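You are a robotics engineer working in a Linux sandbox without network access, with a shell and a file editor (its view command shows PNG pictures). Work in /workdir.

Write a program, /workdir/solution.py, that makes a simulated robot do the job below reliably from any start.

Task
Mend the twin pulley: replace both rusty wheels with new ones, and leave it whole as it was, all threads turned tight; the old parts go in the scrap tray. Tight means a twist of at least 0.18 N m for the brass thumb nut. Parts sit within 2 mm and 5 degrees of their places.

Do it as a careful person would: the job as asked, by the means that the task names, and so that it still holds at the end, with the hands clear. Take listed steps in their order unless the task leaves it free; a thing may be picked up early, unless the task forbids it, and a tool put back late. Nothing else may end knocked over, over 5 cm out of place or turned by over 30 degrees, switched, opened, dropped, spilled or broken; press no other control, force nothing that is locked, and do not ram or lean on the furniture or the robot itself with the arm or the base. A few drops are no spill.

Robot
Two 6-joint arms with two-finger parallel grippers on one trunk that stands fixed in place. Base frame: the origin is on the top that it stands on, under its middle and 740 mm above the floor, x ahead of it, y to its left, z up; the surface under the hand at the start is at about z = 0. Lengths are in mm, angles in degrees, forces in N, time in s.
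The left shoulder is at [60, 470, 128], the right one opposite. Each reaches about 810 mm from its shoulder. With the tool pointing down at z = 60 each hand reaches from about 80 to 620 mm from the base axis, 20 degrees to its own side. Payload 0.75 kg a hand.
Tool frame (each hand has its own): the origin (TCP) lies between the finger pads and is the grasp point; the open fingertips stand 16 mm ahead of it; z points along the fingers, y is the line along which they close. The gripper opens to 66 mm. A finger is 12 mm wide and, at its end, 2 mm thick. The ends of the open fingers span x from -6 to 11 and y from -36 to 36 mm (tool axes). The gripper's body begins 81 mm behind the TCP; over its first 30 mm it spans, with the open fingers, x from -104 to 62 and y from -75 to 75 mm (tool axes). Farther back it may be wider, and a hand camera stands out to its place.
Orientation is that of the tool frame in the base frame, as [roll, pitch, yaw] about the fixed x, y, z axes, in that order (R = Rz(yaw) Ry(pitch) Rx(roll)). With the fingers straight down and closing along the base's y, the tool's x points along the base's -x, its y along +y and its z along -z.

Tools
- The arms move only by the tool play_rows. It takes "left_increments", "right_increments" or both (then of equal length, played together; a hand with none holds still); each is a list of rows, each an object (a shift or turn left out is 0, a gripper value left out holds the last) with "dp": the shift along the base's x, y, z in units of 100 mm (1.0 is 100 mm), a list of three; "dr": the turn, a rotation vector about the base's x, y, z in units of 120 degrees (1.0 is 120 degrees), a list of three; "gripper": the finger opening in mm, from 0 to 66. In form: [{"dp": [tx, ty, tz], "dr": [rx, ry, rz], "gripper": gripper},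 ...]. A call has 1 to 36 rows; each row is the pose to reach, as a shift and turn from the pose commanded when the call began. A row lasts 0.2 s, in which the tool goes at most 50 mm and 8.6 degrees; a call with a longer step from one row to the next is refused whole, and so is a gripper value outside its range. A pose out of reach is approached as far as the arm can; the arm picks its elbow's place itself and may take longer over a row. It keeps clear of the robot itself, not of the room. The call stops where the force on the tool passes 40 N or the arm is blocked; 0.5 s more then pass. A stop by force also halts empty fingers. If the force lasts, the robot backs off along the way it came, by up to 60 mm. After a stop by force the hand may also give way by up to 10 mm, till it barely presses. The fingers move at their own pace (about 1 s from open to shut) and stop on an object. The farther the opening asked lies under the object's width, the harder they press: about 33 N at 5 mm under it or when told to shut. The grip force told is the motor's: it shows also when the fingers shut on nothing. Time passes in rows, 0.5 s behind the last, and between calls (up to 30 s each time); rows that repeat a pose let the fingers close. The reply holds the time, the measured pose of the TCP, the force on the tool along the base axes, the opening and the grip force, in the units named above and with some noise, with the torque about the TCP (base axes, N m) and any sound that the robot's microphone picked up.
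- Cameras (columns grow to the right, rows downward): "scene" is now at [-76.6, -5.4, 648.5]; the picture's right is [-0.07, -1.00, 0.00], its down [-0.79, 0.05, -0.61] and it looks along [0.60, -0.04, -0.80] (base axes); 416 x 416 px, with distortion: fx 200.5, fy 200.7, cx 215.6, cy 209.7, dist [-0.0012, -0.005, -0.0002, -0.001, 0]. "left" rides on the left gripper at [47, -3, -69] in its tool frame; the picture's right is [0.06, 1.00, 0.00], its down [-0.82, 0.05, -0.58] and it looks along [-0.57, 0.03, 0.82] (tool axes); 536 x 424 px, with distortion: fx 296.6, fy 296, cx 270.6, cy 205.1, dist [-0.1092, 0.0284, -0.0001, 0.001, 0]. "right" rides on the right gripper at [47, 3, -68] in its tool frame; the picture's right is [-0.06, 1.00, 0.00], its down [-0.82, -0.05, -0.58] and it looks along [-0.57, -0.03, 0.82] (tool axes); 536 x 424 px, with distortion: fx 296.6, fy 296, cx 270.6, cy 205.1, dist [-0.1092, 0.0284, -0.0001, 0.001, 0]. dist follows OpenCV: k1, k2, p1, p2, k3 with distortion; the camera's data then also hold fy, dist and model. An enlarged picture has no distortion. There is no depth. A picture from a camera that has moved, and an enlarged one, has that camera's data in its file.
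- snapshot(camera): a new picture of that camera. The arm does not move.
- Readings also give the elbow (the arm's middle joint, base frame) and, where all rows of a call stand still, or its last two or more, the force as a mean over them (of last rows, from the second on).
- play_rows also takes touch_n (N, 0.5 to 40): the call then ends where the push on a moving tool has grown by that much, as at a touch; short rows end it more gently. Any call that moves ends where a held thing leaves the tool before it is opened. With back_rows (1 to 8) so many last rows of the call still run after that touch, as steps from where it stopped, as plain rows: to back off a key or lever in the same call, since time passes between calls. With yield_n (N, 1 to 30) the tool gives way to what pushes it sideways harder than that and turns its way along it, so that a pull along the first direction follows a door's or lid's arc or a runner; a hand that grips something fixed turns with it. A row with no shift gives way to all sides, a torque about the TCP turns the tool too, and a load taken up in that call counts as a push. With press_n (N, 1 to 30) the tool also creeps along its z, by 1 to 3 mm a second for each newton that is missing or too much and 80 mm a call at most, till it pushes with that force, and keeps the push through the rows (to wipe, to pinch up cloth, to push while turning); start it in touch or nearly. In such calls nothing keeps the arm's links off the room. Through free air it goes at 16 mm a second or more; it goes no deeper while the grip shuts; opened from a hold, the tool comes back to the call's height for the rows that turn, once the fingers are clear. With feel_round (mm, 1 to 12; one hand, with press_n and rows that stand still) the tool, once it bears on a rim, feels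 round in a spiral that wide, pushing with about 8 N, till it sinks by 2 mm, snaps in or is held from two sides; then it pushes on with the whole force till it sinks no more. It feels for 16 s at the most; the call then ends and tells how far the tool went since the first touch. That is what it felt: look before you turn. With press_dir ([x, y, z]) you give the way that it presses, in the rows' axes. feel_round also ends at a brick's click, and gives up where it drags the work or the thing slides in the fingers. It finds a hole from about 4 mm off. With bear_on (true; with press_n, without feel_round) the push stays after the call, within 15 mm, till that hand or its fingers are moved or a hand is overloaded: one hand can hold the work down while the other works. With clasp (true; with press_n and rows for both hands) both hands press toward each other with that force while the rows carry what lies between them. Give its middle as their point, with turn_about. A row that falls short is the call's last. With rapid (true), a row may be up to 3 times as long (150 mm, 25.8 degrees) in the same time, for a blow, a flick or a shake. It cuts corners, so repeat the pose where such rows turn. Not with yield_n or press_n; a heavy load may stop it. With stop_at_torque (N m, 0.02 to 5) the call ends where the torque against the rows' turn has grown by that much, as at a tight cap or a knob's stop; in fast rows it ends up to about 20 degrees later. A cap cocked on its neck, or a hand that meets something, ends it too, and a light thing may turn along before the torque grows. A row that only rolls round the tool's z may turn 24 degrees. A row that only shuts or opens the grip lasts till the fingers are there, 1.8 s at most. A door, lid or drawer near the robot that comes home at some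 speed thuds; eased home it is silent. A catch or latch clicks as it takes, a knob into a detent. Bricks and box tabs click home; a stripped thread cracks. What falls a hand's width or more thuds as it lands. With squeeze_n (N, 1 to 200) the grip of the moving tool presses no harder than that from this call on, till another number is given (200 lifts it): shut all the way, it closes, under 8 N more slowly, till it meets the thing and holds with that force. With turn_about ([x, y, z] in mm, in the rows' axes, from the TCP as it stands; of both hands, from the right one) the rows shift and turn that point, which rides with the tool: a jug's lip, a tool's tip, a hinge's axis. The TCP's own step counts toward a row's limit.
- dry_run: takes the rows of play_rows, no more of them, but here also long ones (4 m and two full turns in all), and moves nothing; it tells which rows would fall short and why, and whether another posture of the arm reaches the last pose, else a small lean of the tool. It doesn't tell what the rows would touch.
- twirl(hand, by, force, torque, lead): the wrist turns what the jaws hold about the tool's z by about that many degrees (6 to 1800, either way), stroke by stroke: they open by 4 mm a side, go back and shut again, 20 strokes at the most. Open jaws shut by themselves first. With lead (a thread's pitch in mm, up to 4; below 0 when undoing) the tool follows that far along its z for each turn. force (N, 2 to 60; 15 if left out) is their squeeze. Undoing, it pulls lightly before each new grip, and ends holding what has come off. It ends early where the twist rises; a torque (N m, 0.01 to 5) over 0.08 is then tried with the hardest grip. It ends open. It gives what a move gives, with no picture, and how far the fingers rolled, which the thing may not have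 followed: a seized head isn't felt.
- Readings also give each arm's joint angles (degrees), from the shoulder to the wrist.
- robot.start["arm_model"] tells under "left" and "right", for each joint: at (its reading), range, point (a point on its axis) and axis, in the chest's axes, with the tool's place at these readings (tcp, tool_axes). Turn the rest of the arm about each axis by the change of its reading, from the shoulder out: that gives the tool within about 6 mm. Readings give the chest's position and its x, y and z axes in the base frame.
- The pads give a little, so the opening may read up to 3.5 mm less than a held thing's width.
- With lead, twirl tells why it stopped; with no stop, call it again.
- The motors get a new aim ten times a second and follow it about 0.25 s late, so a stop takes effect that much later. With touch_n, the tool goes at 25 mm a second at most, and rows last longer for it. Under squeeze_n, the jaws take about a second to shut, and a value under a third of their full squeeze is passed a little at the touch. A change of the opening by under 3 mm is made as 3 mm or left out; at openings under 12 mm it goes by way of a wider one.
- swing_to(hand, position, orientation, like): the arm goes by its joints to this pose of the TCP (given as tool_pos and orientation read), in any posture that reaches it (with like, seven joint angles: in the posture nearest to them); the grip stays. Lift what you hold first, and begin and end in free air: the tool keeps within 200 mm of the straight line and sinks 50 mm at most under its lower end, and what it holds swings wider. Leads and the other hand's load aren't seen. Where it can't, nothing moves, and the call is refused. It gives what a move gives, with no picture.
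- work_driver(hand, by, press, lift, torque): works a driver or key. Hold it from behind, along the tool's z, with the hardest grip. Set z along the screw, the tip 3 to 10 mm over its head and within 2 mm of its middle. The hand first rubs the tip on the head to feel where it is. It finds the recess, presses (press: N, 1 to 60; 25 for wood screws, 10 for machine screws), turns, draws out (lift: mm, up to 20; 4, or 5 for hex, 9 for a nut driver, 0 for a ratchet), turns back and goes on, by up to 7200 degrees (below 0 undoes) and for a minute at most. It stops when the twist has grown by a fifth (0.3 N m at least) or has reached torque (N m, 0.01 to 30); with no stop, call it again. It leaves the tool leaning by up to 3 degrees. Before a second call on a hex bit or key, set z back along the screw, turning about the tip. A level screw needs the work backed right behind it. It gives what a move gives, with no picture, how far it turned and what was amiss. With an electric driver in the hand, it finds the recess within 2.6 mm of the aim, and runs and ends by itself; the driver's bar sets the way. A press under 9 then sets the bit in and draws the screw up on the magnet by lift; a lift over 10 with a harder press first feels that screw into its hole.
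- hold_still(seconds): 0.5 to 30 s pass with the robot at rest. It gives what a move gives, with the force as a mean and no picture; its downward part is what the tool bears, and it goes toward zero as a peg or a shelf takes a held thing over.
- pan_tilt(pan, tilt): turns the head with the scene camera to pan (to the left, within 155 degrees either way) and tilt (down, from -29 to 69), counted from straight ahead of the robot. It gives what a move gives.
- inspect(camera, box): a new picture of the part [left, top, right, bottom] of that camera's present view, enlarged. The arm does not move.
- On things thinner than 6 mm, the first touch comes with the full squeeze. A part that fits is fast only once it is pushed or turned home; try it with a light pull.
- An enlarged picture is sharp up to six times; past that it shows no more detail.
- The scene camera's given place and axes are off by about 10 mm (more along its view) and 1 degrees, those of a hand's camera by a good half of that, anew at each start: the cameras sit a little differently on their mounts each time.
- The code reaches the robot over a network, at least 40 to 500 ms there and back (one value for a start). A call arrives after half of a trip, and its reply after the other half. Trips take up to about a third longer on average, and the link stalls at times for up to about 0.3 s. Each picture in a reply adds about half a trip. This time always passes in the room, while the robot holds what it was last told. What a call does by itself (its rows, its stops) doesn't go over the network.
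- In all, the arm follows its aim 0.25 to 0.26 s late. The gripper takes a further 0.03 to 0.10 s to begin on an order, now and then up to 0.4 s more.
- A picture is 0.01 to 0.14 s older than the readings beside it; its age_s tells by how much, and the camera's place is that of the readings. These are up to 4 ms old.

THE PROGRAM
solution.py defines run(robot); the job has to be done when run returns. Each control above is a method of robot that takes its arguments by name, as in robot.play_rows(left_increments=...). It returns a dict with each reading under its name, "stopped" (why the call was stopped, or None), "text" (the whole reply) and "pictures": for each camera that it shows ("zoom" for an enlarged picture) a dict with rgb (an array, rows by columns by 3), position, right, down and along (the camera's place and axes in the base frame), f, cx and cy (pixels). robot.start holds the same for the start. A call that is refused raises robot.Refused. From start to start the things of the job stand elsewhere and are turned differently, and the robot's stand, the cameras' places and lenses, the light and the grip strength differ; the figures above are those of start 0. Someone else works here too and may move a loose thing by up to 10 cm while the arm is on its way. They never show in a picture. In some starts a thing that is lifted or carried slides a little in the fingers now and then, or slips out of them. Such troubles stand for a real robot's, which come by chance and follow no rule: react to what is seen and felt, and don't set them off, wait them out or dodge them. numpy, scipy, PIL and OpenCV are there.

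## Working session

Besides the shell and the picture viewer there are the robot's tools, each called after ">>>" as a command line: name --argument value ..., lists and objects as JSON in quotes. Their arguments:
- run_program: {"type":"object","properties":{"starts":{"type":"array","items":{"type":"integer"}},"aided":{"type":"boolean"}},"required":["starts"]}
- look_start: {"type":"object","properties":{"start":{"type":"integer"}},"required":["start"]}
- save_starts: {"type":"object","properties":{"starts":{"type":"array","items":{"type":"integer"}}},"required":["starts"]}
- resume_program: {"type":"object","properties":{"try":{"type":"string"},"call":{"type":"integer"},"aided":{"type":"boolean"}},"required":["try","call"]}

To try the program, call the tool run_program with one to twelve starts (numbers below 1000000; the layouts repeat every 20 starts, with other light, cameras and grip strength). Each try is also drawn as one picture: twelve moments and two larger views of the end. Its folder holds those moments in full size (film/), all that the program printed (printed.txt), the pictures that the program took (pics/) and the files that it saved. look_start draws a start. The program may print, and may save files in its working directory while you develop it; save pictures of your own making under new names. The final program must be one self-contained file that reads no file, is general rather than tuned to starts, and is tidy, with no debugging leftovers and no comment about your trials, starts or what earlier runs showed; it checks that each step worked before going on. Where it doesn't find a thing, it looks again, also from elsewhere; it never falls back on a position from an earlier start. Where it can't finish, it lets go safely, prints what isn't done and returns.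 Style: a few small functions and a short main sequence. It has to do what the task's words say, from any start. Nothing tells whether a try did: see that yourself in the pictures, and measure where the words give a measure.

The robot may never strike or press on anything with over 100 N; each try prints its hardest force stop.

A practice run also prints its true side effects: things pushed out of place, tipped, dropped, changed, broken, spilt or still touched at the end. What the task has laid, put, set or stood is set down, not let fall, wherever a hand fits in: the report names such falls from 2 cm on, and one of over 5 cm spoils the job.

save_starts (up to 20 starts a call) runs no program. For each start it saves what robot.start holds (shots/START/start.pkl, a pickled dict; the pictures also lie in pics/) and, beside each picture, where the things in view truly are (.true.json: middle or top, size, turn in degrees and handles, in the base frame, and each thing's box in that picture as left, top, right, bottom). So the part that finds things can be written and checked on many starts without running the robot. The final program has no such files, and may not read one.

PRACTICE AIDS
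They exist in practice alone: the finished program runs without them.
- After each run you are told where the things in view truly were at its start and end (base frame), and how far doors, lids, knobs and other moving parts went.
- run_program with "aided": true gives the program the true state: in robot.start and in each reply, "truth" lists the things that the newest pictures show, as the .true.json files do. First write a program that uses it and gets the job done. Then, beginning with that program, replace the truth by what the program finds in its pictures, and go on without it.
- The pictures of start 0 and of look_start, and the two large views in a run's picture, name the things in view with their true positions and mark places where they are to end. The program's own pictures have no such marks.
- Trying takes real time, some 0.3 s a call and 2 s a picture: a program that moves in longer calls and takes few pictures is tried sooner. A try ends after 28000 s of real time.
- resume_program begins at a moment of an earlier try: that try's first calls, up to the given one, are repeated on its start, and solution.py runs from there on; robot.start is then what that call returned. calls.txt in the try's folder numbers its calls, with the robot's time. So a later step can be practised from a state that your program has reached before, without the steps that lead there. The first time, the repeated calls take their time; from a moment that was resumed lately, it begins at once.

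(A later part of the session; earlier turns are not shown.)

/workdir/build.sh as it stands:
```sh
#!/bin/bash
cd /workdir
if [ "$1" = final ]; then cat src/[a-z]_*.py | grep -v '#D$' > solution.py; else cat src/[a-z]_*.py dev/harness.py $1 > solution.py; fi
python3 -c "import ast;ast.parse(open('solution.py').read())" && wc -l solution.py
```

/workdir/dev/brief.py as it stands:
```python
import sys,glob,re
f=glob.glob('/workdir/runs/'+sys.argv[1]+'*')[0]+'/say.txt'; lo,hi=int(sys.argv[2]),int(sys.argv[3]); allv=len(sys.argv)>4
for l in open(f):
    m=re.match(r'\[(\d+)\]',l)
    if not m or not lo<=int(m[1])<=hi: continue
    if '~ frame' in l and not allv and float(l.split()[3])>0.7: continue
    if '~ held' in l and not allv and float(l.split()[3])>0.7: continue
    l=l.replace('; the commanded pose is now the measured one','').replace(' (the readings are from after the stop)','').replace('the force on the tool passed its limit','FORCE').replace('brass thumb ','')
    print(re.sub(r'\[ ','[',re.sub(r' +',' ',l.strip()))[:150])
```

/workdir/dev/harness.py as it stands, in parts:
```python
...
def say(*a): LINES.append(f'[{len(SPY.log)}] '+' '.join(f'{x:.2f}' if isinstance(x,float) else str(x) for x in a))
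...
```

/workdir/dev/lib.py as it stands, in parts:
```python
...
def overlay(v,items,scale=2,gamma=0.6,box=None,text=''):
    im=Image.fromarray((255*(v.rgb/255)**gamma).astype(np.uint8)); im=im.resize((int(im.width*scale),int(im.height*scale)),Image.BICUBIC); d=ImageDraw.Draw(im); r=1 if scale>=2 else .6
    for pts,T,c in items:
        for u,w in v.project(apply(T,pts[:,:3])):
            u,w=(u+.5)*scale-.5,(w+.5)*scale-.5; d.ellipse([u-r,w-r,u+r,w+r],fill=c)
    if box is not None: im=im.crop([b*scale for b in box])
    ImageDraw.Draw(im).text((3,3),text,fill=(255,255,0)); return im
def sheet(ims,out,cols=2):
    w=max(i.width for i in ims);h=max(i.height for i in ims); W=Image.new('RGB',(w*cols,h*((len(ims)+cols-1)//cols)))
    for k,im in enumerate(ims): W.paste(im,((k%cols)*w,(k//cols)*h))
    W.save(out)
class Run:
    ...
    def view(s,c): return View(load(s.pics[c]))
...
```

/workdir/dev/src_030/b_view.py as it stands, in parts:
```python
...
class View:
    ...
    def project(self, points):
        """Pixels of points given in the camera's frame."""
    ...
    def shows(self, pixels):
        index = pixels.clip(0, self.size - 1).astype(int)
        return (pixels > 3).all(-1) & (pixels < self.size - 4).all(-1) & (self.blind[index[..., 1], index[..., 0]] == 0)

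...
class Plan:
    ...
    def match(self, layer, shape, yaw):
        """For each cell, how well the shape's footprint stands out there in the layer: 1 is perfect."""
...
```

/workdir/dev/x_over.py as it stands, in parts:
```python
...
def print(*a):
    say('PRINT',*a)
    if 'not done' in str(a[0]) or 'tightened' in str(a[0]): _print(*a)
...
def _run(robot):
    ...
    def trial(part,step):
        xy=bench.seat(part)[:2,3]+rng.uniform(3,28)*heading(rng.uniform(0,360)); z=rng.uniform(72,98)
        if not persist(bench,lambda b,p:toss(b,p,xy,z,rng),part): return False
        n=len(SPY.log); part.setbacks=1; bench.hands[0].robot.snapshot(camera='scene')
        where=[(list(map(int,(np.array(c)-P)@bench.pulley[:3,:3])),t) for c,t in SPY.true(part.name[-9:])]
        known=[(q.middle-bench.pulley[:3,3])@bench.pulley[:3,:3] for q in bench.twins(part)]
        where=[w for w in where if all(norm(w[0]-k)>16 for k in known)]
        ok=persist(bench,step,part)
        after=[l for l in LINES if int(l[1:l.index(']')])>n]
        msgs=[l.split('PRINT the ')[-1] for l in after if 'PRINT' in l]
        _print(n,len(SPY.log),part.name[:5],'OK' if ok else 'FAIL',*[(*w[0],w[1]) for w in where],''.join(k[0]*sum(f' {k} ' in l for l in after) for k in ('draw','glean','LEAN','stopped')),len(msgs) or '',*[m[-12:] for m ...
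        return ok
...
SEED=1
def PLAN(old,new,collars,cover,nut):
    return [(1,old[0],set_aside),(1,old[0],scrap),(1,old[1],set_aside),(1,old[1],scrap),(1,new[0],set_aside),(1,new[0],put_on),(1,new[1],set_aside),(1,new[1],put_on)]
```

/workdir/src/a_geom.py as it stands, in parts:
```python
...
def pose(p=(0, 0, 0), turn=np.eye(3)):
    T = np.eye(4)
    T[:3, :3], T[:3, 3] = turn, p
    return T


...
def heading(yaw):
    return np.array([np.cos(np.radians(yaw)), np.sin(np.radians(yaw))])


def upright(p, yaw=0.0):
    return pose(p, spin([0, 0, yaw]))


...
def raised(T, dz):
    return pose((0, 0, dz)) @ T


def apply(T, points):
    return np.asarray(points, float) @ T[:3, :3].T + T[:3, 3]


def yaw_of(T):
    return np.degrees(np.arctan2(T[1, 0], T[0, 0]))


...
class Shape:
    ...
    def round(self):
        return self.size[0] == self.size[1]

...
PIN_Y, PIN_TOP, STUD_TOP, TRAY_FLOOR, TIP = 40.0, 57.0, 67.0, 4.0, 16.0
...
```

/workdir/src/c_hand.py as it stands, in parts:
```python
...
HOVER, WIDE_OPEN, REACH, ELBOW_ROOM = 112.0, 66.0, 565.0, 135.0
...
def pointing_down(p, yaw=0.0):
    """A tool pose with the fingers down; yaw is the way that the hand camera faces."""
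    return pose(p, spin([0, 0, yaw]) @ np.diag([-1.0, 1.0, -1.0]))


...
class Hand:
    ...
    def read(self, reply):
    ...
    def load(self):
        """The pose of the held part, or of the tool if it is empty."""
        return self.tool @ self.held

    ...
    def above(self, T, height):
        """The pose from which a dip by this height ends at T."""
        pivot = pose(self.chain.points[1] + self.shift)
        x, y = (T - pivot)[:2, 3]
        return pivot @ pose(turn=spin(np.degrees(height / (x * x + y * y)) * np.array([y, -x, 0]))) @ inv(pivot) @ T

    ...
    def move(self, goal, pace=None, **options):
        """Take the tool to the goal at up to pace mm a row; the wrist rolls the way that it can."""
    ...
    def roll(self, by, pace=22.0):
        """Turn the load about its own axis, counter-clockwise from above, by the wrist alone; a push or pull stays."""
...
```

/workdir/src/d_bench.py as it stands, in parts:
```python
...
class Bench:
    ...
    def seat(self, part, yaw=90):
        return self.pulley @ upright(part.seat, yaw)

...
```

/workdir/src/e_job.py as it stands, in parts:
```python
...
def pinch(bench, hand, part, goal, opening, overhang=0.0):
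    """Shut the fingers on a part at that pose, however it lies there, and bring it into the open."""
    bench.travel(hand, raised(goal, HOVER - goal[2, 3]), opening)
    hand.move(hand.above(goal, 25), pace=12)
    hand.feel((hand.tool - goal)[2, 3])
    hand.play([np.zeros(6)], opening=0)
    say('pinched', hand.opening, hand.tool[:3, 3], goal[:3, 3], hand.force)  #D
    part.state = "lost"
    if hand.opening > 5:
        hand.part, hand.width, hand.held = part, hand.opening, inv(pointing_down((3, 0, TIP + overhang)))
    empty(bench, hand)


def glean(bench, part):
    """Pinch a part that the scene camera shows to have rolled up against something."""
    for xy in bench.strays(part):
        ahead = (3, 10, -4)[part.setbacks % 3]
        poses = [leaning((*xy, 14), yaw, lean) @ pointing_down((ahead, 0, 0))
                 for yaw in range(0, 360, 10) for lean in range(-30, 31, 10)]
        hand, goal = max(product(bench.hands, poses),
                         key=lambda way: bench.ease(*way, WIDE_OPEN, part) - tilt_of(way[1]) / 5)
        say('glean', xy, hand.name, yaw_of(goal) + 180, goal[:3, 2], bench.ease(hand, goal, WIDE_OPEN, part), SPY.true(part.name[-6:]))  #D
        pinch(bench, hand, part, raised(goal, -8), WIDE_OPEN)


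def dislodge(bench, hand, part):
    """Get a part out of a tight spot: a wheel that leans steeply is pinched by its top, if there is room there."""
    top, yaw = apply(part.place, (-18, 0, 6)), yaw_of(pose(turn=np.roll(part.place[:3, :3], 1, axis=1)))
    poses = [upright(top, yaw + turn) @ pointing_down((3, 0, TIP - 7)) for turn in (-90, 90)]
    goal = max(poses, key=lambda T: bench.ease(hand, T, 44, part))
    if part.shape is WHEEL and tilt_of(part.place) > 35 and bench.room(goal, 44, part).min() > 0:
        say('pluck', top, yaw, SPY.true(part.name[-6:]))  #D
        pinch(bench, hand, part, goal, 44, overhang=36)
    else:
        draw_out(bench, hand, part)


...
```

```bash
cd /workdir; python3 - <<'E'
def rep(a,b):
    global s
    assert s.count(a)==1,a
    s=s.replace(a,b)
p='src/e_job.py'; s=open(p).read()
rep('''    top, yaw = apply(part.place, (-18, 0, 6)), yaw_of(pose(turn=np.roll(part.place[:3, :3], 1, axis=1)))
    poses = [upright(top, yaw + turn) @ pointing_down((3, 0, TIP - 7)) for turn in (-90, 90)]
''','''    top, facing = apply(part.place, (-18, 0, 6)), yaw_of(part.place @ upright((0, 0, 0), 90))
    poses = [upright(top, facing + turn) @ pointing_down((3, 0, TIP - 7)) for turn in (0, 180)]
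''')
rep("say('pluck', top, yaw,","say('pluck', top, facing,")
rep("hand.move(hand.above(goal, 25), pace=12)","hand.move(hand.above(goal, 45), pace=12)")
rep("raised(goal, -8), WIDE_OPEN)","raised(goal, -12), WIDE_OPEN)")
open(p,'w').write(s)
s=open('dev/x_over.py').read()
rep("for k in ('draw','glean','LEAN','stopped')","for k in ('draw','glean','pluck','LEAN','stopped')")
open('dev/x_over.py','w').write(s)
# leaning drops: let go low, beside a pin
s=s.replace("xy=bench.seat(part)[:2,3]+rng.uniform(3,28)*heading(rng.uniform(0,360)); z=rng.uniform(72,98)","xy=bench.seat(part)[:2,3]+rng.uniform(9,17)*heading(yaw_of(bench.pulley)+rng.choice([rng.uniform(-20,110),rng.uniform(-110,20),rng.uniform(70,110)*np.sign(part.seat[1])])); z=rng.uniform(69,72)")
open('dev/x_lean.py','w').write(s)
E
./build.sh dev/x_lean.py; awk 'length>120' src/*.py | grep -v '#D'
```

```text
1611 solution.py
```

>>> run_program --starts '[232,233,234,235,236,237]' --aided true

```text
start 232: the program ran to its end; ended at 1417 s after 840 calls; force stops 0; side effects: none; picture: runs/032_start232/film.png
truly, at the start (base frame, mm): new wheel middle [101.0, -112.0, 6.0], turned -149.0 degrees; new wheel middle [273.0, -162.0, 6.0], turned 130.0 degrees; pulley cover plate middle [340.0, 20.0, 53.0], turned -90.0 degrees; brass thumb nut middle [340.0, 20.0, 64.0], turned -90.0 degrees; rusty wheel middle [340.0, 60.0, 34.0], turned -90.0 degrees; rusty wheel middle [340.0, -20.0, 34.0], turned -90.0 degrees; scrap tray top [330.0, 330.0, 4.0], turned -90.0 degrees; scrap tray middle [330.0, 330.0, 14.0], turned -90.0 degrees; leaflet middle [601.0, 4.0, 133.0], turned -87.0 degrees
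truly, at the end (base frame, mm): new wheel middle [340.0, 60.0, 34.0], turned -81.0 degrees; steel collar middle [335.0, 190.0, 4.0], turned -47.0 degrees; new wheel middle [340.0, -20.0, 34.0], turned 163.0 degrees; steel collar middle [345.0, -148.0, 4.0], turned -133.0 degrees; pulley cover plate middle [126.0, 157.0, 4.0], turned -90.0 degrees; brass thumb nut middle [241.0, 131.0, 7.0], turned -166.0 degrees; rusty wheel middle [333.0, 281.0, 10.0], turned 21.0 degrees; rusty wheel middle [330.0, 363.0, 10.0], turned -123.0 degrees; scrap tray top [326.0, 330.0, 4.0], turned -90.0 degrees; scrap tray middle [326.0, 330.0, 14.0], turned -90.0 degrees
221 260 rusty OK (-63, -67, 16, 155)  
277 335 rusty OK (-58, -60, 17, 152)  
354 392 rusty OK (129, 132, 6, 180) L 
409 546 rusty OK (-13, 30, 50, 122)  1 e to be seen
563 605 new w OK (32, -39, 49, 129) Ls 
622 669 new w OK (-26, -35, 50, 94)  
708 742 new w OK (10, 51, 62, 1)  
760 838 new w OK (-68, -80, 6, 180)

start 233: the program ran to its end; ended at 1432 s after 1040 calls; force stops 0; side effects: none; picture: runs/032_start233/film.png
truly, at the start (base frame, mm): new wheel middle [273.0, -211.0, 6.0], turned -171.0 degrees; new wheel middle [102.0, -84.0, 6.0], turned 1.0 degrees; pulley cover plate middle [240.0, -30.0, 53.0], turned -90.0 degrees; brass thumb nut middle [240.0, -30.0, 64.0], turned -90.0 degrees; rusty wheel middle [240.0, 10.0, 34.0], turned -90.0 degrees; rusty wheel middle [240.0, -70.0, 34.0], turned -90.0 degrees; scrap tray top [230.0, 280.0, 4.0], turned -90.0 degrees; leaflet middle [492.0, -27.0, 133.0], turned -101.0 degrees; scrap tray middle [230.0, 280.0, 14.0], turned -90.0 degrees
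truly, at the end (base frame, mm): new wheel middle [240.0, -70.0, 34.0], turned -131.0 degrees; steel collar middle [335.0, 99.0, 4.0], turned -67.0 degrees; new wheel middle [240.0, 10.0, 34.0], turned -16.0 degrees; steel collar middle [200.0, -203.0, 4.0], turned -120.0 degrees; pulley cover plate middle [29.0, -196.0, 4.0], turned -90.0 degrees; brass thumb nut middle [146.0, -161.0, 7.0], turned -170.0 degrees; rusty wheel middle [222.0, 239.0, 10.0], turned -72.0 degrees; rusty wheel middle [224.0, 321.0, 10.0], turned 114.0 degrees; scrap tray top [223.0, 279.0, 4.0], turned -90.0 degrees; scrap tray middle [223.0, 279.0, 14.0], turned -90.0 degrees
226 260 rusty OK (60, -47, 17, 153)  
277 336 rusty OK (9, -51, 62, 179)  
351 390 rusty OK (111, 43, 6, 0)  
408 543 rusty OK (35, 38, 45, 77) p 1  rusty wheel
562 682 new w OK (13, -38, 50, 63) p 2 e to be seen
707 772 new w OK (-14, -58, 51, 67)  
790 836 new w OK (-73, 33, 6, 0)  1 der the hand
854 1038 new w OK (-5, 55, 51, 69) p 2 e to be seen

start 234: the program ran to its end; ended at 1085 s after 836 calls; force stops 0; side effects: none; picture: runs/032_start234/film.png
truly, at the start (base frame, mm): new wheel middle [427.0, -78.0, 6.0], turned -41.0 degrees; new wheel middle [357.0, -310.0, 6.0], turned 60.0 degrees; pulley cover plate middle [290.0, -30.0, 53.0], turned -90.0 degrees; brass thumb nut middle [290.0, -30.0, 64.0], turned -90.0 degrees; rusty wheel middle [290.0, 10.0, 34.0], turned -90.0 degrees; rusty wheel middle [290.0, -70.0, 34.0], turned -90.0 degrees; scrap tray top [280.0, 280.0, 4.0], turned -90.0 degrees; scrap tray middle [280.0, 280.0, 14.0], turned -90.0 degrees; leaflet middle [600.0, 42.0, 133.0], turned -84.0 degrees
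truly, at the end (base frame, mm): new wheel middle [290.0, 10.0, 34.0], turned 113.0 degrees; steel collar middle [294.0, 141.0, 4.0], turned -50.0 degrees; new wheel middle [290.0, -70.0, 34.0], turned -44.0 degrees; steel collar middle [288.0, -202.0, 4.0], turned -131.0 degrees; pulley cover plate middle [145.0, -160.0, 4.0], turned -90.0 degrees; brass thumb nut middle [390.0, -147.0, 7.0], turned 171.0 degrees; rusty wheel middle [274.0, 241.0, 10.0], turned 61.0 degrees; rusty wheel middle [277.0, 321.0, 10.0], turned 46.0 degrees; scrap tray top [279.0, 280.0, 4.0], turned -90.0 degrees; scrap tray middle [279.0, 280.0, 14.0], turned -90.0 degrees
242 276 rusty OK (27, -37, 50, 93)  
294 368 rusty OK (-16, -59, 51, 70)  1 der the hand
382 416 rusty OK (5, 32, 62, 1)  
434 585 rusty OK (-18, 56, 52, 103)  2 e to be seen
603 636 new w OK (-5, -55, 49, 54)  
657 721 new w OK (-59, -5, 17, 152)  
738 780 new w OK (-104, 29, 6, 0)  
794 834 new w OK (-69, 73, 6, 180)

start 235: the program ran to its end; ended at 1102 s after 863 calls; force stops 0; side effects: none; picture: runs/032_start235/film.png
truly, at the start (base frame, mm): new wheel middle [185.0, -152.0, 6.0], turned 162.0 degrees; new wheel middle [152.0, 28.0, 6.0], turned -16.0 degrees; pulley cover plate middle [290.0, 20.0, 53.0], turned -90.0 degrees; brass thumb nut middle [290.0, 20.0, 64.0], turned -90.0 degrees; rusty wheel middle [290.0, 60.0, 34.0], turned -90.0 degrees; rusty wheel middle [290.0, -20.0, 34.0], turned -90.0 degrees; scrap tray top [280.0, 330.0, 4.0], turned -90.0 degrees; leaflet middle [543.0, -63.0, 133.0], turned -88.0 degrees; scrap tray middle [280.0, 330.0, 14.0], turned -90.0 degrees
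truly, at the end (base frame, mm): new wheel middle [290.0, -20.0, 34.0], turned 155.0 degrees; steel collar middle [295.0, 190.0, 4.0], turned -47.0 degrees; new wheel middle [290.0, 60.0, 34.0], turned -164.0 degrees; steel collar middle [292.0, -151.0, 4.0], turned -130.0 degrees; pulley cover plate middle [87.0, 186.0, 4.0], turned -90.0 degrees; brass thumb nut middle [199.0, 152.0, 7.0], turned -175.0 degrees; rusty wheel middle [272.0, 280.0, 10.0], turned 4.0 degrees; rusty wheel middle [274.0, 374.0, 10.0], turned 165.0 degrees; scrap tray top [276.0, 329.0, 4.0], turned -92.0 degrees; scrap tray middle [276.0, 329.0, 14.0], turned -92.0 degrees
222 254 rusty OK (4, -31, 62, 1)  
272 310 rusty OK (-29, -26, 50, 95)  
324 360 rusty OK (-70, -9, 6, 180)  
376 506 rusty OK (-15, 54, 51, 90)  1 e to be seen
524 685 new w OK (132, -35, 25, 90) ddpsss 1 e to be seen
708 749 new w OK (106, -67, 6, 180)  
766 804 new w OK (92, 82, 6, 180)  
818 861 new w OK (90, 25, 6, 0)

start 236: the program ran to its end; ended at 1143 s after 875 calls; force stops 0; side effects: none; picture: runs/032_start236/film.png
truly, at the start (base frame, mm): new wheel middle [237.0, -496.0, 6.0], turned 118.0 degrees; new wheel middle [127.0, -296.0, 6.0], turned -162.0 degrees; pulley cover plate middle [140.0, -80.0, 53.0], turned -90.0 degrees; brass thumb nut middle [140.0, -80.0, 64.0], turned -90.0 degrees; rusty wheel middle [140.0, -40.0, 34.0], turned -90.0 degrees; rusty wheel middle [140.0, -120.0, 34.0], turned -90.0 degrees; scrap tray top [130.0, 230.0, 4.0], turned -90.0 degrees; leaflet middle [374.0, -108.0, 133.0], turned -89.0 degrees; scrap tray middle [130.0, 230.0, 14.0], turned -90.0 degrees
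truly, at the end (base frame, mm): new wheel middle [140.0, -120.0, 34.0], turned 179.0 degrees; steel collar middle [192.0, -247.0, 4.0], turned -117.0 degrees; new wheel middle [140.0, -40.0, 34.0], turned 24.0 degrees; steel collar middle [51.0, -228.0, 4.0], turned -85.0 degrees; pulley cover plate middle [366.0, -505.0, 4.0], turned 90.0 degrees; brass thumb nut middle [36.0, -155.0, 7.0], turned 165.0 degrees; rusty wheel middle [123.0, 194.0, 10.0], turned 41.0 degrees; rusty wheel middle [124.0, 274.0, 10.0], turned -70.0 degrees; scrap tray top [126.0, 230.0, 4.0], turned -88.0 degrees; scrap tray middle [126.0, 230.0, 14.0], turned -88.0 degrees; leaflet middle [376.0, -108.0, 133.0], turned -89.0 degrees
225 264 rusty OK (109, -33, 5, 180) L 
282 347 rusty OK (-14, -52, 50, 71)  
362 503 rusty OK (-7, 54, 49, 58) p 1 e to be seen
525 615 rusty OK (-121, 201, 24, 90)  
636 671 new w OK (6, -29, 61, 1)  
687 755 new w OK (-57, -29, 16, 27)  
774 815 new w OK (106, 86, 5, 0) L 
834 873 new w OK (1, 48, 61, 1)

start 237: the program ran to its end; ended at 1253 s after 944 calls; force stops 0; side effects: none; picture: runs/032_start237/film.png
truly, at the start (base frame, mm): new wheel middle [329.0, -7.0, 6.0], turned -9.0 degrees; new wheel middle [310.0, -233.0, 6.0], turned -140.0 degrees; pulley cover plate middle [240.0, -30.0, 53.0], turned -90.0 degrees; brass thumb nut middle [240.0, -30.0, 64.0], turned -90.0 degrees; rusty wheel middle [240.0, 10.0, 34.0], turned -90.0 degrees; rusty wheel middle [240.0, -70.0, 34.0], turned -90.0 degrees; scrap tray top [230.0, 280.0, 4.0], turned -90.0 degrees; leaflet middle [501.0, -109.0, 133.0], turned -95.0 degrees; scrap tray middle [230.0, 280.0, 14.0], turned -90.0 degrees
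truly, at the end (base frame, mm): new wheel middle [240.0, 10.0, 34.0], turned -98.0 degrees; steel collar middle [335.0, 100.0, 4.0], turned -58.0 degrees; new wheel middle [240.0, -70.0, 34.0], turned -156.0 degrees; steel collar middle [236.0, -199.0, 4.0], turned -127.0 degrees; pulley cover plate middle [34.0, -206.0, 4.0], turned -89.0 degrees; brass thumb nut middle [144.0, -156.0, 7.0], turned -168.0 degrees; rusty wheel middle [227.0, 240.0, 10.0], turned 135.0 degrees; rusty wheel middle [227.0, 322.0, 10.0], turned 133.0 degrees; scrap tray top [230.0, 280.0, 4.0], turned -90.0 degrees; scrap tray middle [230.0, 280.0, 14.0], turned -90.0 degrees; leaflet middle [501.0, -109.0, 133.0], turned -95.0 degrees
224 259 rusty OK (80, -50, 6, 180)  
276 340 rusty OK (-62, -64, 16, 154)  
357 394 rusty OK (127, 52, 12, 15)  
411 590 rusty OK (-166, 24, 25, 90) g 2 e to be seen
608 643 new w OK (41, -51, 45, 86)  
662 706 new w OK (5, -29, 62, 179)  
723 876 new w OK (-22, 45, 50, 90)  2 e to be seen
901 942 new w OK (9, 55, 62, 1)
```

```bash
cd /workdir; python3 dev/brief.py 032_start235 524 685 | grep -E 'stopped|PRINT|pluck|pinched|draw |take' | cut -c1-140; cp -r src dev/src_032; python3 - <<'E'
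s=open('dev/x_over.py').read()
i=s.index('def PLAN')
s=s[:i]+'''def PLAN(old,new,collars,cover,nut):
    return [(1,collars[0],set_aside),(1,collars[0],put_on),(1,collars[1],set_aside),(1,collars[1],put_on),(1,cover,set_aside),(1,cover,set_aside),(1,cover,put_on),(1,nut,set_aside),(1,nut,set_aside),(1,nut,screw_on)]
'''
s=s.replace("rng.uniform(3,28)*heading(rng.uniform(0,360)); z=rng.uniform(72,98)","rng.uniform(2,22)*heading(rng.uniform(0,360)); z=rng.uniform(70,92)")
open('dev/x_small.py','w').write(s)
E
./build.sh dev/x_small.py
```

```text
[553] stopped None ['row 17 (row 17: the arm is stretched; short by 5.0 mm and 1.0 degrees)']
[555] stopped None ['row 8 (row 8: the arm is stretched; short by 3.0 mm and 4.0 degrees)']
[557] stopped None ['row 6 (row 6: the arm is stretched; short by 3.0 mm and 7.0 degrees)']
[561] draw [-1. 0.] [426.7 -14.7 66. ] [428.6 -11.4 66.7] [-0.9 -2.4 4.7]
[602] PRINT the new wheel is nowhere to be seen
[613] draw [-1. -0.3] [425.3 -12. 66.5] [429.9 -11.2 63.5] [-3. -3.3 3.5]
[623] pluck [408. -15.9 44.8] 7.15 [([403.0, -17.0, 25.0], 90), ([152.0, 28.0, 6.0], 0), ([272.0, 280.0, 10.0], 180), ([274.0, 374.0, 10.0],
[636] pinched 11.70 [403.3 -18.4 53.2] [405.1 -16.3 53.8] [-0.7 -1.2 1.2]
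[670] take new wheel 47.90 [-3.1 -0.1 6.9] [-0.7 -2. 2.9]
1611 solution.py
```

>>> run_program --starts '[238,239,240,241,242,243]' --aided true

```text
start 238: the program ran to its end; ended at 1800 s after 1132 calls; force stops 0; side effects: none; picture: runs/033_start238/film.png
truly, at the start (base frame, mm): new wheel middle [142.0, -44.0, 6.0], turned 9.0 degrees; new wheel middle [223.0, -271.0, 6.0], turned -118.0 degrees; pulley cover plate middle [290.0, 20.0, 53.0], turned -90.0 degrees; brass thumb nut middle [290.0, 20.0, 64.0], turned -90.0 degrees; rusty wheel middle [290.0, 60.0, 34.0], turned -90.0 degrees; rusty wheel middle [290.0, -20.0, 34.0], turned -90.0 degrees; scrap tray top [280.0, 330.0, 4.0], turned -90.0 degrees; leaflet middle [505.0, -70.0, 133.0], turned -107.0 degrees; scrap tray middle [280.0, 330.0, 14.0], turned -90.0 degrees
truly, at the end (base frame, mm): new wheel middle [142.0, -44.0, 6.0], turned 9.0 degrees; steel collar middle [290.0, 60.0, 44.0], turned -148.0 degrees; new wheel middle [223.0, -271.0, 6.0], turned -118.0 degrees; steel collar middle [290.0, -20.0, 44.0], turned -60.0 degrees; pulley cover plate middle [299.0, 24.0, 62.0], turned -95.0 degrees; brass thumb nut middle [193.0, 137.0, 7.0], turned 177.0 degrees; rusty wheel middle [290.0, 60.0, 34.0], turned -86.0 degrees; rusty wheel middle [290.0, -20.0, 34.0], turned -89.0 degrees; scrap tray top [280.0, 330.0, 4.0], turned -90.0 degrees; scrap tray middle [280.0, 330.0, 14.0], turned -90.0 degrees
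224 261 steel OK (-93, -75, 4, 180)  
278 317 steel OK (9, -56, 44, 180)  
334 365 steel OK (14, 48, 44, 0)  
381 416 steel OK (-15, 32, 44, 0)  
435 477 cover OK (73, 7, 4, 180)  
494 531 cover OK (-84, -13, 4, 0)  
550 1131 cover FAIL (4, 0, 66, 54) ddddgggg 6 e to be seen

start 239: the program ran to its end; ended at 859 s after 628 calls; force stops 0; side effects: none; picture: runs/033_start239/film.png
truly, at the start (base frame, mm): new wheel middle [159.0, -272.0, 6.0], turned -33.0 degrees; new wheel middle [-7.0, -232.0, 6.0], turned 33.0 degrees; pulley cover plate middle [190.0, -80.0, 53.0], turned -90.0 degrees; brass thumb nut middle [190.0, -80.0, 64.0], turned -90.0 degrees; rusty wheel middle [190.0, -40.0, 34.0], turned -90.0 degrees; rusty wheel middle [190.0, -120.0, 34.0], turned -90.0 degrees; scrap tray top [180.0, 230.0, 4.0], turned -90.0 degrees; leaflet middle [444.0, -127.0, 133.0], turned -92.0 degrees; scrap tray middle [180.0, 230.0, 14.0], turned -90.0 degrees
truly, at the end (base frame, mm): new wheel middle [159.0, -272.0, 6.0], turned -33.0 degrees; new wheel middle [-7.0, -232.0, 6.0], turned 33.0 degrees; steel collar middle [190.0, -120.0, 44.0], turned -74.0 degrees; pulley cover plate middle [294.0, -459.0, 4.0], turned -90.0 degrees; brass thumb nut middle [92.0, -166.0, 7.0], turned -169.0 degrees; rusty wheel middle [190.0, -40.0, 34.0], turned -91.0 degrees; rusty wheel middle [190.0, -120.0, 34.0], turned -90.0 degrees; scrap tray top [180.0, 230.0, 4.0], turned -90.0 degrees; scrap tray middle [180.0, 230.0, 14.0], turned -90.0 degrees; leaflet middle [444.0, -127.0, 133.0], turned -92.0 degrees
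226 262 steel OK (3, -61, 44, 0)  
303 339 steel OK (-13, -49, 44, 0)  
360 627 steel FAIL (29, 25, 31, 90)  6 e to be seen

start 240: the program ran to its end; ended at 892 s after 653 calls; force stops 0; side effects: none; picture: runs/033_start240/film.png
truly, at the start (base frame, mm): new wheel middle [276.0, -268.0, 6.0], turned -166.0 degrees; new wheel middle [141.0, -208.0, 6.0], turned -126.0 degrees; pulley cover plate middle [290.0, -80.0, 53.0], turned -90.0 degrees; brass thumb nut middle [290.0, -80.0, 64.0], turned -90.0 degrees; rusty wheel middle [290.0, -40.0, 34.0], turned -90.0 degrees; rusty wheel middle [290.0, -120.0, 34.0], turned -90.0 degrees; scrap tray top [280.0, 230.0, 4.0], turned -90.0 degrees; leaflet middle [529.0, -85.0, 133.0], turned -88.0 degrees; scrap tray middle [280.0, 230.0, 14.0], turned -90.0 degrees
truly, at the end (base frame, mm): new wheel middle [276.0, -268.0, 6.0], turned -166.0 degrees; new wheel middle [141.0, -208.0, 6.0], turned -126.0 degrees; steel collar middle [290.0, -120.0, 44.0], turned -79.0 degrees; pulley cover plate middle [334.0, -384.0, 4.0], turned -90.0 degrees; brass thumb nut middle [189.0, -141.0, 7.0], turned -164.0 degrees; rusty wheel middle [290.0, -40.0, 34.0], turned -91.0 degrees; rusty wheel middle [290.0, -120.0, 34.0], turned -91.0 degrees; scrap tray top [280.0, 230.0, 4.0], turned -90.0 degrees; scrap tray middle [280.0, 230.0, 14.0], turned -90.0 degrees
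223 257 steel OK (4, -60, 44, 0)  
273 310 steel OK (-13, -48, 44, 0)  
327 652 steel FAIL (30, 71, 31, 90) dd 6 e to be seen

start 241: the program ran to its end; ended at 1552 s after 1217 calls; force stops 0; side effects: none; picture: runs/033_start241/film.png
truly, at the start (base frame, mm): new wheel middle [301.0, -316.0, 6.0], turned 97.0 degrees; new wheel middle [221.0, -216.0, 6.0], turned 111.0 degrees; pulley cover plate middle [290.0, 20.0, 53.0], turned -90.0 degrees; brass thumb nut middle [290.0, 20.0, 64.0], turned -90.0 degrees; rusty wheel middle [290.0, 60.0, 34.0], turned -90.0 degrees; rusty wheel middle [290.0, -20.0, 34.0], turned -90.0 degrees; scrap tray top [280.0, 330.0, 4.0], turned -90.0 degrees; scrap tray middle [280.0, 330.0, 14.0], turned -90.0 degrees; leaflet middle [569.0, -46.0, 133.0], turned -91.0 degrees
truly, at the end (base frame, mm): new wheel middle [301.0, -316.0, 6.0], turned 97.0 degrees; new wheel middle [221.0, -216.0, 6.0], turned 111.0 degrees; steel collar middle [290.0, -20.0, 44.0], turned -123.0 degrees; pulley cover plate middle [290.0, 20.0, 53.0], turned -90.0 degrees; brass thumb nut middle [290.0, 20.0, 63.0], turned 134.0 degrees; rusty wheel middle [290.0, 60.0, 34.0], turned -90.0 degrees; rusty wheel middle [290.0, -20.0, 34.0], turned -90.0 degrees; scrap tray top [280.0, 330.0, 4.0], turned -90.0 degrees; scrap tray middle [280.0, 330.0, 14.0], turned -90.0 degrees
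251 318 steel OK (17, -45, 43, 0)  
334 375 steel OK (108, -17, 3, 0)  
397 448 steel OK (-112, -163, 10, 90)  
497 531 steel OK (-22, 46, 43, 180)  
549 583 cover OK (0, -5, 68, 14)  
600 654 cover OK (69, -5, 3, 0) d 
673 819 cover OK (-16, 9, 55, 55) dg 2  cover plate
837 875 brass OK (-20, -1, 64, 92)  
970 1006 brass OK (9, -11, 65, 18)  
the brass thumb nut is tightened with 0.36 N m
1024 1215 brass OK (0, -20, 63, 0)  1 ith 0.36 N m

start 242: the program ran to its end; ended at 985 s after 592 calls; force stops 0; side effects: none; picture: runs/033_start242/film.png
truly, at the start (base frame, mm): new wheel middle [295.0, -340.0, 6.0], turned -172.0 degrees; new wheel middle [226.0, -261.0, 6.0], turned 148.0 degrees; pulley cover plate middle [240.0, -30.0, 53.0], turned -90.0 degrees; brass thumb nut middle [240.0, -30.0, 64.0], turned -90.0 degrees; rusty wheel middle [240.0, 10.0, 34.0], turned -90.0 degrees; rusty wheel middle [240.0, -70.0, 34.0], turned -90.0 degrees; scrap tray top [230.0, 280.0, 4.0], turned -90.0 degrees; leaflet middle [515.0, -62.0, 133.0], turned -74.0 degrees; scrap tray middle [230.0, 280.0, 14.0], turned -90.0 degrees
truly, at the end (base frame, mm): new wheel middle [295.0, -340.0, 6.0], turned -172.0 degrees; steel collar middle [240.0, 139.0, 4.0], turned -61.0 degrees; new wheel middle [226.0, -261.0, 6.0], turned 148.0 degrees; steel collar middle [247.0, -98.0, 38.0], turned 2.0 degrees; pulley cover plate middle [101.0, -177.0, 4.0], turned -90.0 degrees; brass thumb nut middle [340.0, -117.0, 7.0], turned -173.0 degrees; rusty wheel middle [240.0, 10.0, 34.0], turned -90.0 degrees; rusty wheel middle [240.0, -70.0, 34.0], turned -90.0 degrees; scrap tray top [230.0, 280.0, 4.0], turned -90.0 degrees; scrap tray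 middle [230.0, 280.0, 14.0], turned -90.0 degrees
232 292 steel OK (-22, -41, 44, 0)  
329 591 steel FAIL (7, -68, 38, 86)  6 e to be seen

start 243: the program ran to its end; ended at 1324 s after 859 calls; force stops 0; side effects: none; picture: runs/033_start243/film.png
truly, at the start (base frame, mm): new wheel middle [137.0, -105.0, 6.0], turned 121.0 degrees; new wheel middle [261.0, -276.0, 6.0], turned -115.0 degrees; pulley cover plate middle [240.0, -80.0, 53.0], turned -90.0 degrees; brass thumb nut middle [240.0, -80.0, 64.0], turned -90.0 degrees; rusty wheel middle [240.0, -40.0, 34.0], turned -90.0 degrees; rusty wheel middle [240.0, -120.0, 34.0], turned -90.0 degrees; scrap tray top [230.0, 230.0, 4.0], turned -90.0 degrees; leaflet middle [502.0, -30.0, 133.0], turned -95.0 degrees; scrap tray middle [230.0, 230.0, 14.0], turned -90.0 degrees
truly, at the end (base frame, mm): new wheel middle [133.0, -113.0, 6.0], turned 120.0 degrees; steel collar middle [250.0, -61.0, 51.0], turned -123.0 degrees; new wheel middle [254.0, -233.0, 6.0], turned -101.0 degrees; steel collar middle [240.0, -120.0, 44.0], turned -1.0 degrees; pulley cover plate middle [36.0, -195.0, 4.0], turned -89.0 degrees; brass thumb nut middle [160.0, -157.0, 7.0], turned -169.0 degrees; rusty wheel middle [240.0, -40.0, 34.0], turned -90.0 degrees; rusty wheel middle [240.0, -120.0, 34.0], turned -90.0 degrees; scrap tray top [230.0, 230.0, 4.0], turned -90.0 degrees; scrap tray middle [230.0, 230.0, 14.0], turned -90.0 degrees
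231 265 steel OK (-12, -59, 43, 0)  
282 322 steel OK (-9, -55, 43, 0)  
342 857 steel FAIL (11, 17, 50, 90) dddddddddgggggggs 9 der the hand
```

```bash
cd /workdir; cat > dev/t29.py <<'E'
exec(open('/workdir/dev/lib.py').read())
ims=[]; N=int(sys.argv[1])
for a in sys.argv[2:]:
    run,lo,name=a.split(':'); A=Run(run); P=np.array([t['centre'] for t in A.start['truth'] if 'nut' in t['name']][0]); P[2]=0
    k=0
    for n in A.notes:
        if n['what']=='setup' and n['call']>int(lo) and k<N:
            pul=n['view']@n['T']; v=A.view(n['call']); v.T=n['view']
            tr=[apply(pul,np.array(t['centre'])-P) for t in A.log[n['call']-1][2]['truth'] if name in t['name'] and 'centre' in t and t['tilt'] not in (0,180)]
            if not tr: continue
            p=v.project(apply(inv(v.T),tr[0])).astype(int)
            if not v.shows(p): continue
            k+=1; ims.append(overlay(v,[],scale=1.6,gamma=0.8,text=f"{run[-3:]} {n['call']}",box=(p[0]-70,p[1]-70,p[0]+70,p[1]+70)))
sheet(ims,'/workdir/dev/m.png',N)
E
python3 dev/t29.py 7 033_start239:360:collar 033_start240:327:collar 033_start242:329:collar 033_start243:342:collar 033_start238:550:cover
```

```text
(no output)
```

View /workdir/dev/m.png

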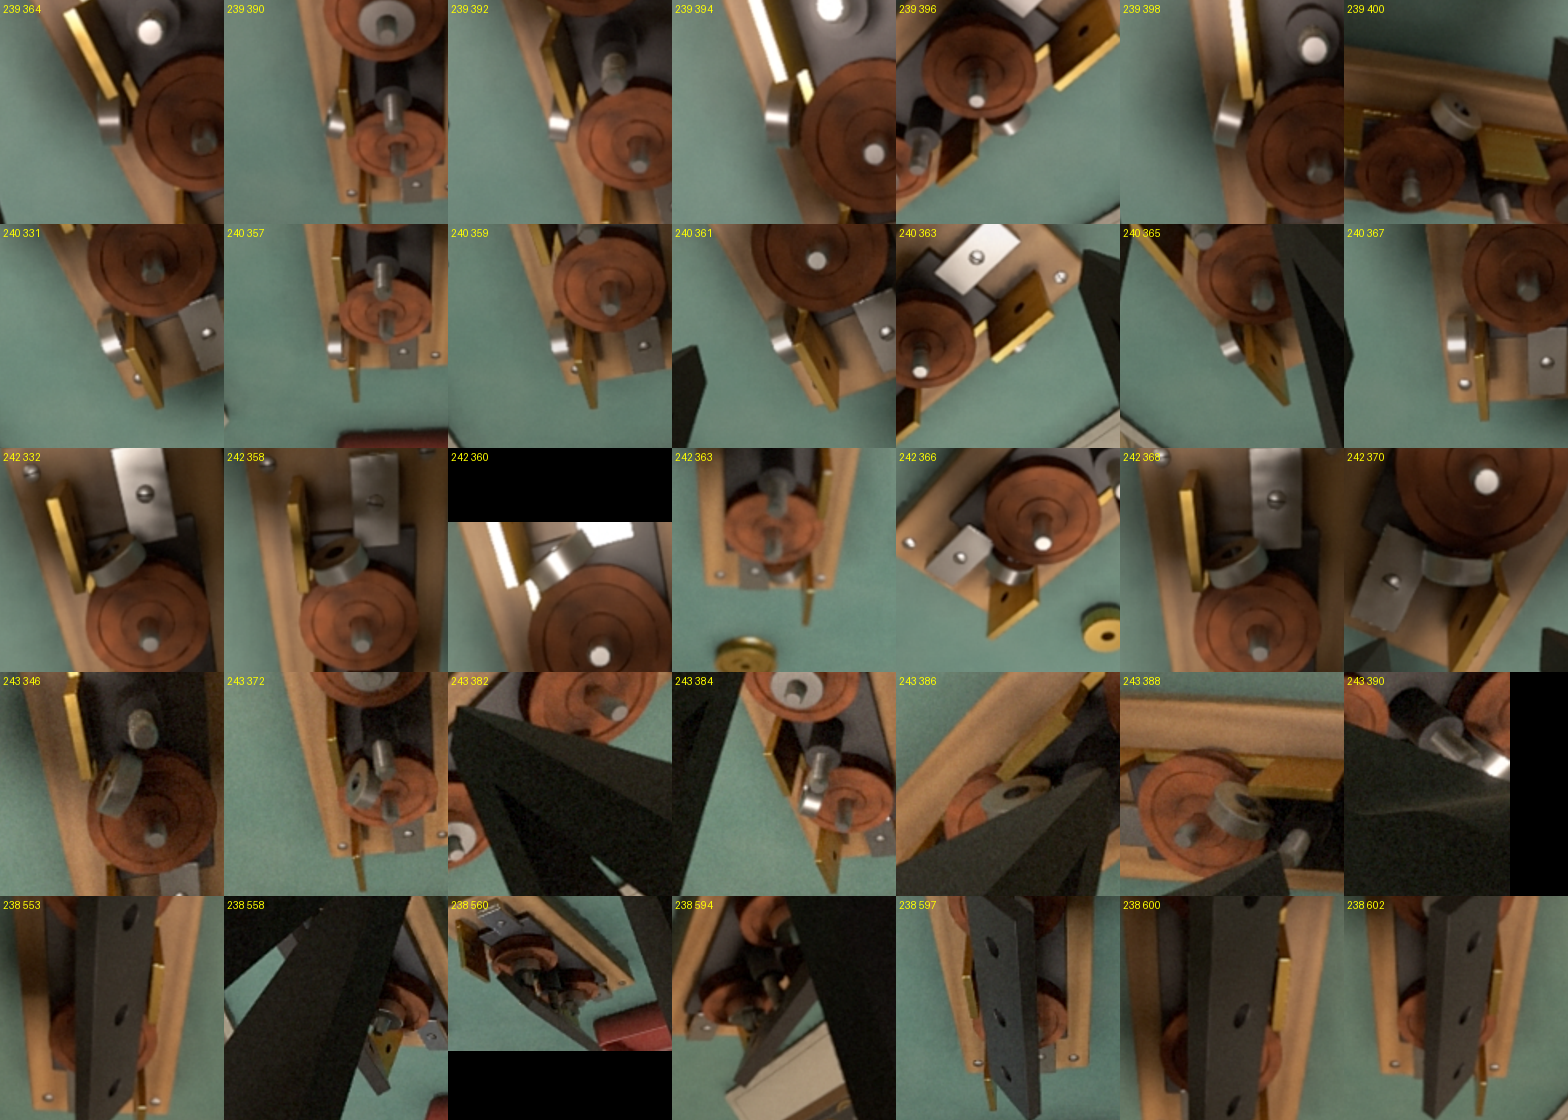

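```bash
cd /workdir; cat > dev/s2.py <<'E'
import pickle,glob,os,re,numpy as np
rows=[];n=0
for d in sorted(glob.glob('/workdir/runs/*')):
    b=os.path.basename(d)
    if b[:3] not in ('017','018','019','020','025','027','028','029') : continue
    n+=1
    if not os.path.exists(d+'/log.pkl'):
        for l in open(d+'/printed.txt'):
            if 'slipped' in l: rows.append((b,l.strip()))
        continue
    L=pickle.load(open(d+'/log.pkl','rb')); 
    if 'truth' not in L['start']: continue
    P=np.array([t['centre'] for t in L['start']['truth'] if 'nut' in t['name']][0])
    for l in open(d+'/say.txt'):
        m=re.match(r'\[(\d+)\] PRINT the (.*) slipped in the (\w+)',l)
        if m:
            c=int(m[1]); r=L['log'][c-2][2]; p=np.array(r.get(m[3]+'_tool_pos',[0,0,0]))
            rows.append((b,c,m[2],(p-P*[1,1,0]).round()))
print(n,len(rows))
for r in rows: print(*r)
E
python3 dev/s2.py
```

```text
86 139
017_start104 124 brass thumb nut [-94. -94. 119.]
017_start107 125 brass thumb nut [-61.  67. 114.]
017_start107 237 rusty wheel [  0. 275. 133.]
017_start107 299 new wheel [  -5. -113.  101.]
017_start107 338 new wheel [  7. -44. 105.]
017_start107 437 new wheel [-28.  25. 113.]
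017_start107 568 brass thumb nut [  1.  -8. 104.]
017_start108 185 steel collar [  8. -12. 113.]
017_start108 199 steel collar [ 15. -38. 117.]
017_start108 248 rusty wheel [ 13. 393. 141.]
017_start108 284 new wheel [ -14. -116.  107.]
017_start111 165 steel collar [ -56. -102.  115.]
017_start112 132 brass thumb nut [-96. 117. 114.]
017_start114 192 steel collar [  3. 144. 121.]
017_start114 230 rusty wheel [-87.  77. 120.]
017_start114 359 steel collar [ -4. -34. 108.]
017_start119 137 brass thumb nut [-90. -86. 112.]
017_start119 173 cover plate [  77. -292.  116.]
017_start119 186 steel collar [ -80. -145.  115.]
017_start119 201 steel collar [-88. -41. 114.]
018_start129 431 brass thumb nut [-28. -31. 109.]
018_start131 427 brass thumb nut [-22. -17. 109.]
019_start100 245 rusty wheel [-104.   62.  100.]
019_start101 257 new wheel [  16. -335.  100.]
019_start110 247 rusty wheel [-40. 255. 122.]
019_start131 135 brass thumb nut [-87. -61. 117.]
019_start131 171 cover plate [ -1. -22. 111.]
019_start131 277 rusty wheel [-99. 158.  35.]
019_start131 374 new wheel [  66. -278.   79.]
019_start139 409 steel collar [ -91. -150.   97.]
020_start140 150 cover plate [  26. -171.  113.]
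020_start140 242 steel collar [ -78. -136.  118.]
020_start140 259 steel collar [ -66. -123.  111.]
020_start140 346 rusty wheel [-98. 114. 113.]
020_start140 391 rusty wheel [ -9. 329. 146.]
020_start141 190 steel collar [ 94.  69. 114.]
020_start141 264 rusty wheel [  1. -42. 116.]
020_start141 284 rusty wheel [  6. 122. 132.]
020_start141 359 new wheel [  14. -266.  109.]
020_start141 375 new wheel [  18. -308.   93.]
020_start141 426 new wheel [ -65. -228.  111.]
020_start141 506 steel collar [  87. -137.   76.]
020_start141 526 steel collar [  2. -35. 112.]
020_start141 600 brass thumb nut [-92. 127. 112.]
020_start142 126 brass thumb nut [ 98. -76. 115.]
020_start142 206 steel collar [ -3.  74. 109.]
020_start142 223 steel collar [ -2. 159. 116.]
020_start142 334 rusty wheel [ -3.  29. 102.]
020_start142 350 rusty wheel [ -9. 265. 136.]
020_start143 190 steel collar [-55. -52. 113.]
020_start143 282 rusty wheel [-159.  206.   91.]
020_start143 300 rusty wheel [-153.  204.  107.]
020_start143 366 new wheel [  27. -193.  107.]
020_start143 450 steel collar [ -55. -167.  111.]
020_start143 540 cover plate [-52. -52. 110.]
020_start143 563 cover plate [-28. -35. 111.]
020_start144 153 cover plate [ -1. -22. 104.]
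020_start144 193 steel collar [-52. -98. 119.]
020_start144 251 steel collar [  0.  25. 114.]
020_start144 404 rusty wheel [ -8. 276. 116.]
020_start144 425 rusty wheel [ -8. 281. 119.]
020_start144 643 brass thumb nut [ -4.  -1. 108.]
020_start144 663 brass thumb nut [-162. -110.  120.]
020_start145 139 brass thumb nut [-68.  67. 114.]
020_start145 158 brass thumb nut [-62.  22. 102.]
020_start145 282 rusty wheel [ -4. -50. 115.]
020_start145 349 rusty wheel [-12. 331. 139.]
020_start145 364 rusty wheel [-10. 372. 141.]
020_start145 383 new wheel [  10. -178.  106.]
020_start145 400 new wheel [  14. -164.  110.]
020_start145 550 cover plate [ -6.  20. 106.]
020_start146 128 brass thumb nut [-98.  57. 117.]
020_start146 170 cover plate [-65.  87. 113.]
020_start146 199 cover plate [-159.  192.  117.]
020_start146 373 new wheel [ -5.  28. 115.]
020_start146 527 brass thumb nut [-144.   47.  111.]
020_start147 148 cover plate [-210.  187.  114.]
020_start147 210 steel collar [-0. 28. 84.]
020_start147 271 rusty wheel [-12. 164. 125.]
020_start147 354 new wheel [-103.    8.  107.]
020_start147 375 new wheel [-33.  -2. 113.]
020_start147 456 steel collar [  2. 158. 104.]
020_start147 504 cover plate [-217.  176.  108.]
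020_start147 560 brass thumb nut [-98. 112. 108.]
020_start148 123 brass thumb nut [ 34.   2. 112.]
020_start148 152 brass thumb nut [131. 237. 129.]
020_start148 220 steel collar [ -1. -36. 100.]
020_start148 260 steel collar [  26. -144.  120.]
020_start148 299 rusty wheel [-35.  32. 112.]
020_start148 347 rusty wheel [ -2. 276. 130.]
020_start148 366 rusty wheel [-89. 160. 118.]
020_start148 383 rusty wheel [-59. 113. 102.]
020_start148 459 new wheel [ -15. -143.  110.]
020_start148 476 new wheel [ -24. -195.  108.]
020_start148 523 new wheel [-113.    5.   95.]
020_start149 197 steel collar [  4. 132. 118.]
020_start149 295 rusty wheel [ -4. 313. 128.]
020_start149 402 steel collar [ -60. -123.  110.]
020_start149 437 steel collar [ -90. -155.   76.]
020_start152 146 cover plate [-166.  142.  116.]
020_start152 210 steel collar [  5. 169. 115.]
020_start152 280 rusty wheel [-92.  17. 112.]
020_start152 301 rusty wheel [  0. 276. 113.]
020_start152 320 rusty wheel [ -0. 288. 120.]
020_start152 388 new wheel [ -34. -114.  110.]
020_start152 441 new wheel [-177.  -76.  111.]
020_start152 575 cover plate [-155.  125.  108.]
020_start152 626 brass thumb nut [-88. 112. 105.]
020_start154 131 brass thumb nut [  92. -106.  117.]
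020_start154 243 rusty wheel [-49.  -3. 115.]
020_start154 267 rusty wheel [ -6. 316. 128.]
020_start154 288 rusty wheel [ 1. 46. 70.]
020_start154 323 rusty wheel [  5.  45. 107.]
020_start154 339 steel collar [   1. -160.   76.]
020_start154 359 steel collar [   1. -160.   93.]
020_start154 409 steel collar [  6. 176.  97.]
020_start154 428 steel collar [ 10. 168. 114.]
020_start154 476 cover plate [-77. -80. 107.]
020_start154 497 cover plate [-23. -36. 107.]
020_start154 527 cover plate [ -7. -22. 115.]
020_start154 582 brass thumb nut [  99. -108.  110.]
025_start110 410 cover plate [ 112. -419.   88.]
025_start129 169 steel collar [  2. -35.  92.]
025_start131 374 steel collar [  5. -77. 108.]
025_start131 432 cover plate [-213. -139.  102.]
025_start131 457 cover plate [-200. -144.  109.]
025_start161 284 new wheel [  37. -276.  108.]
025_start161 473 brass thumb nut [100. 124. 109.]
027_start167 498 brass thumb nut [-96. 109. 104.]
027_start186 647 steel collar [-2. 31. 75.]
027_start196 229 rusty wheel [ 15. 164.  30.]
028_start205 330 new wheel [-110.  -62.  100.]
028_start207 133 brass thumb nut [-80.  91. 116.]
029_start1011 the new wheel slipped in the right hand
029_start1011 the cover plate slipped in the right hand
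029_start1053 the rusty wheel slipped in the left hand
029_start1116 the steel collar slipped in the right hand
029_start1179 the new wheel slipped in the right hand
029_start1200 the steel collar slipped in the right hand
```

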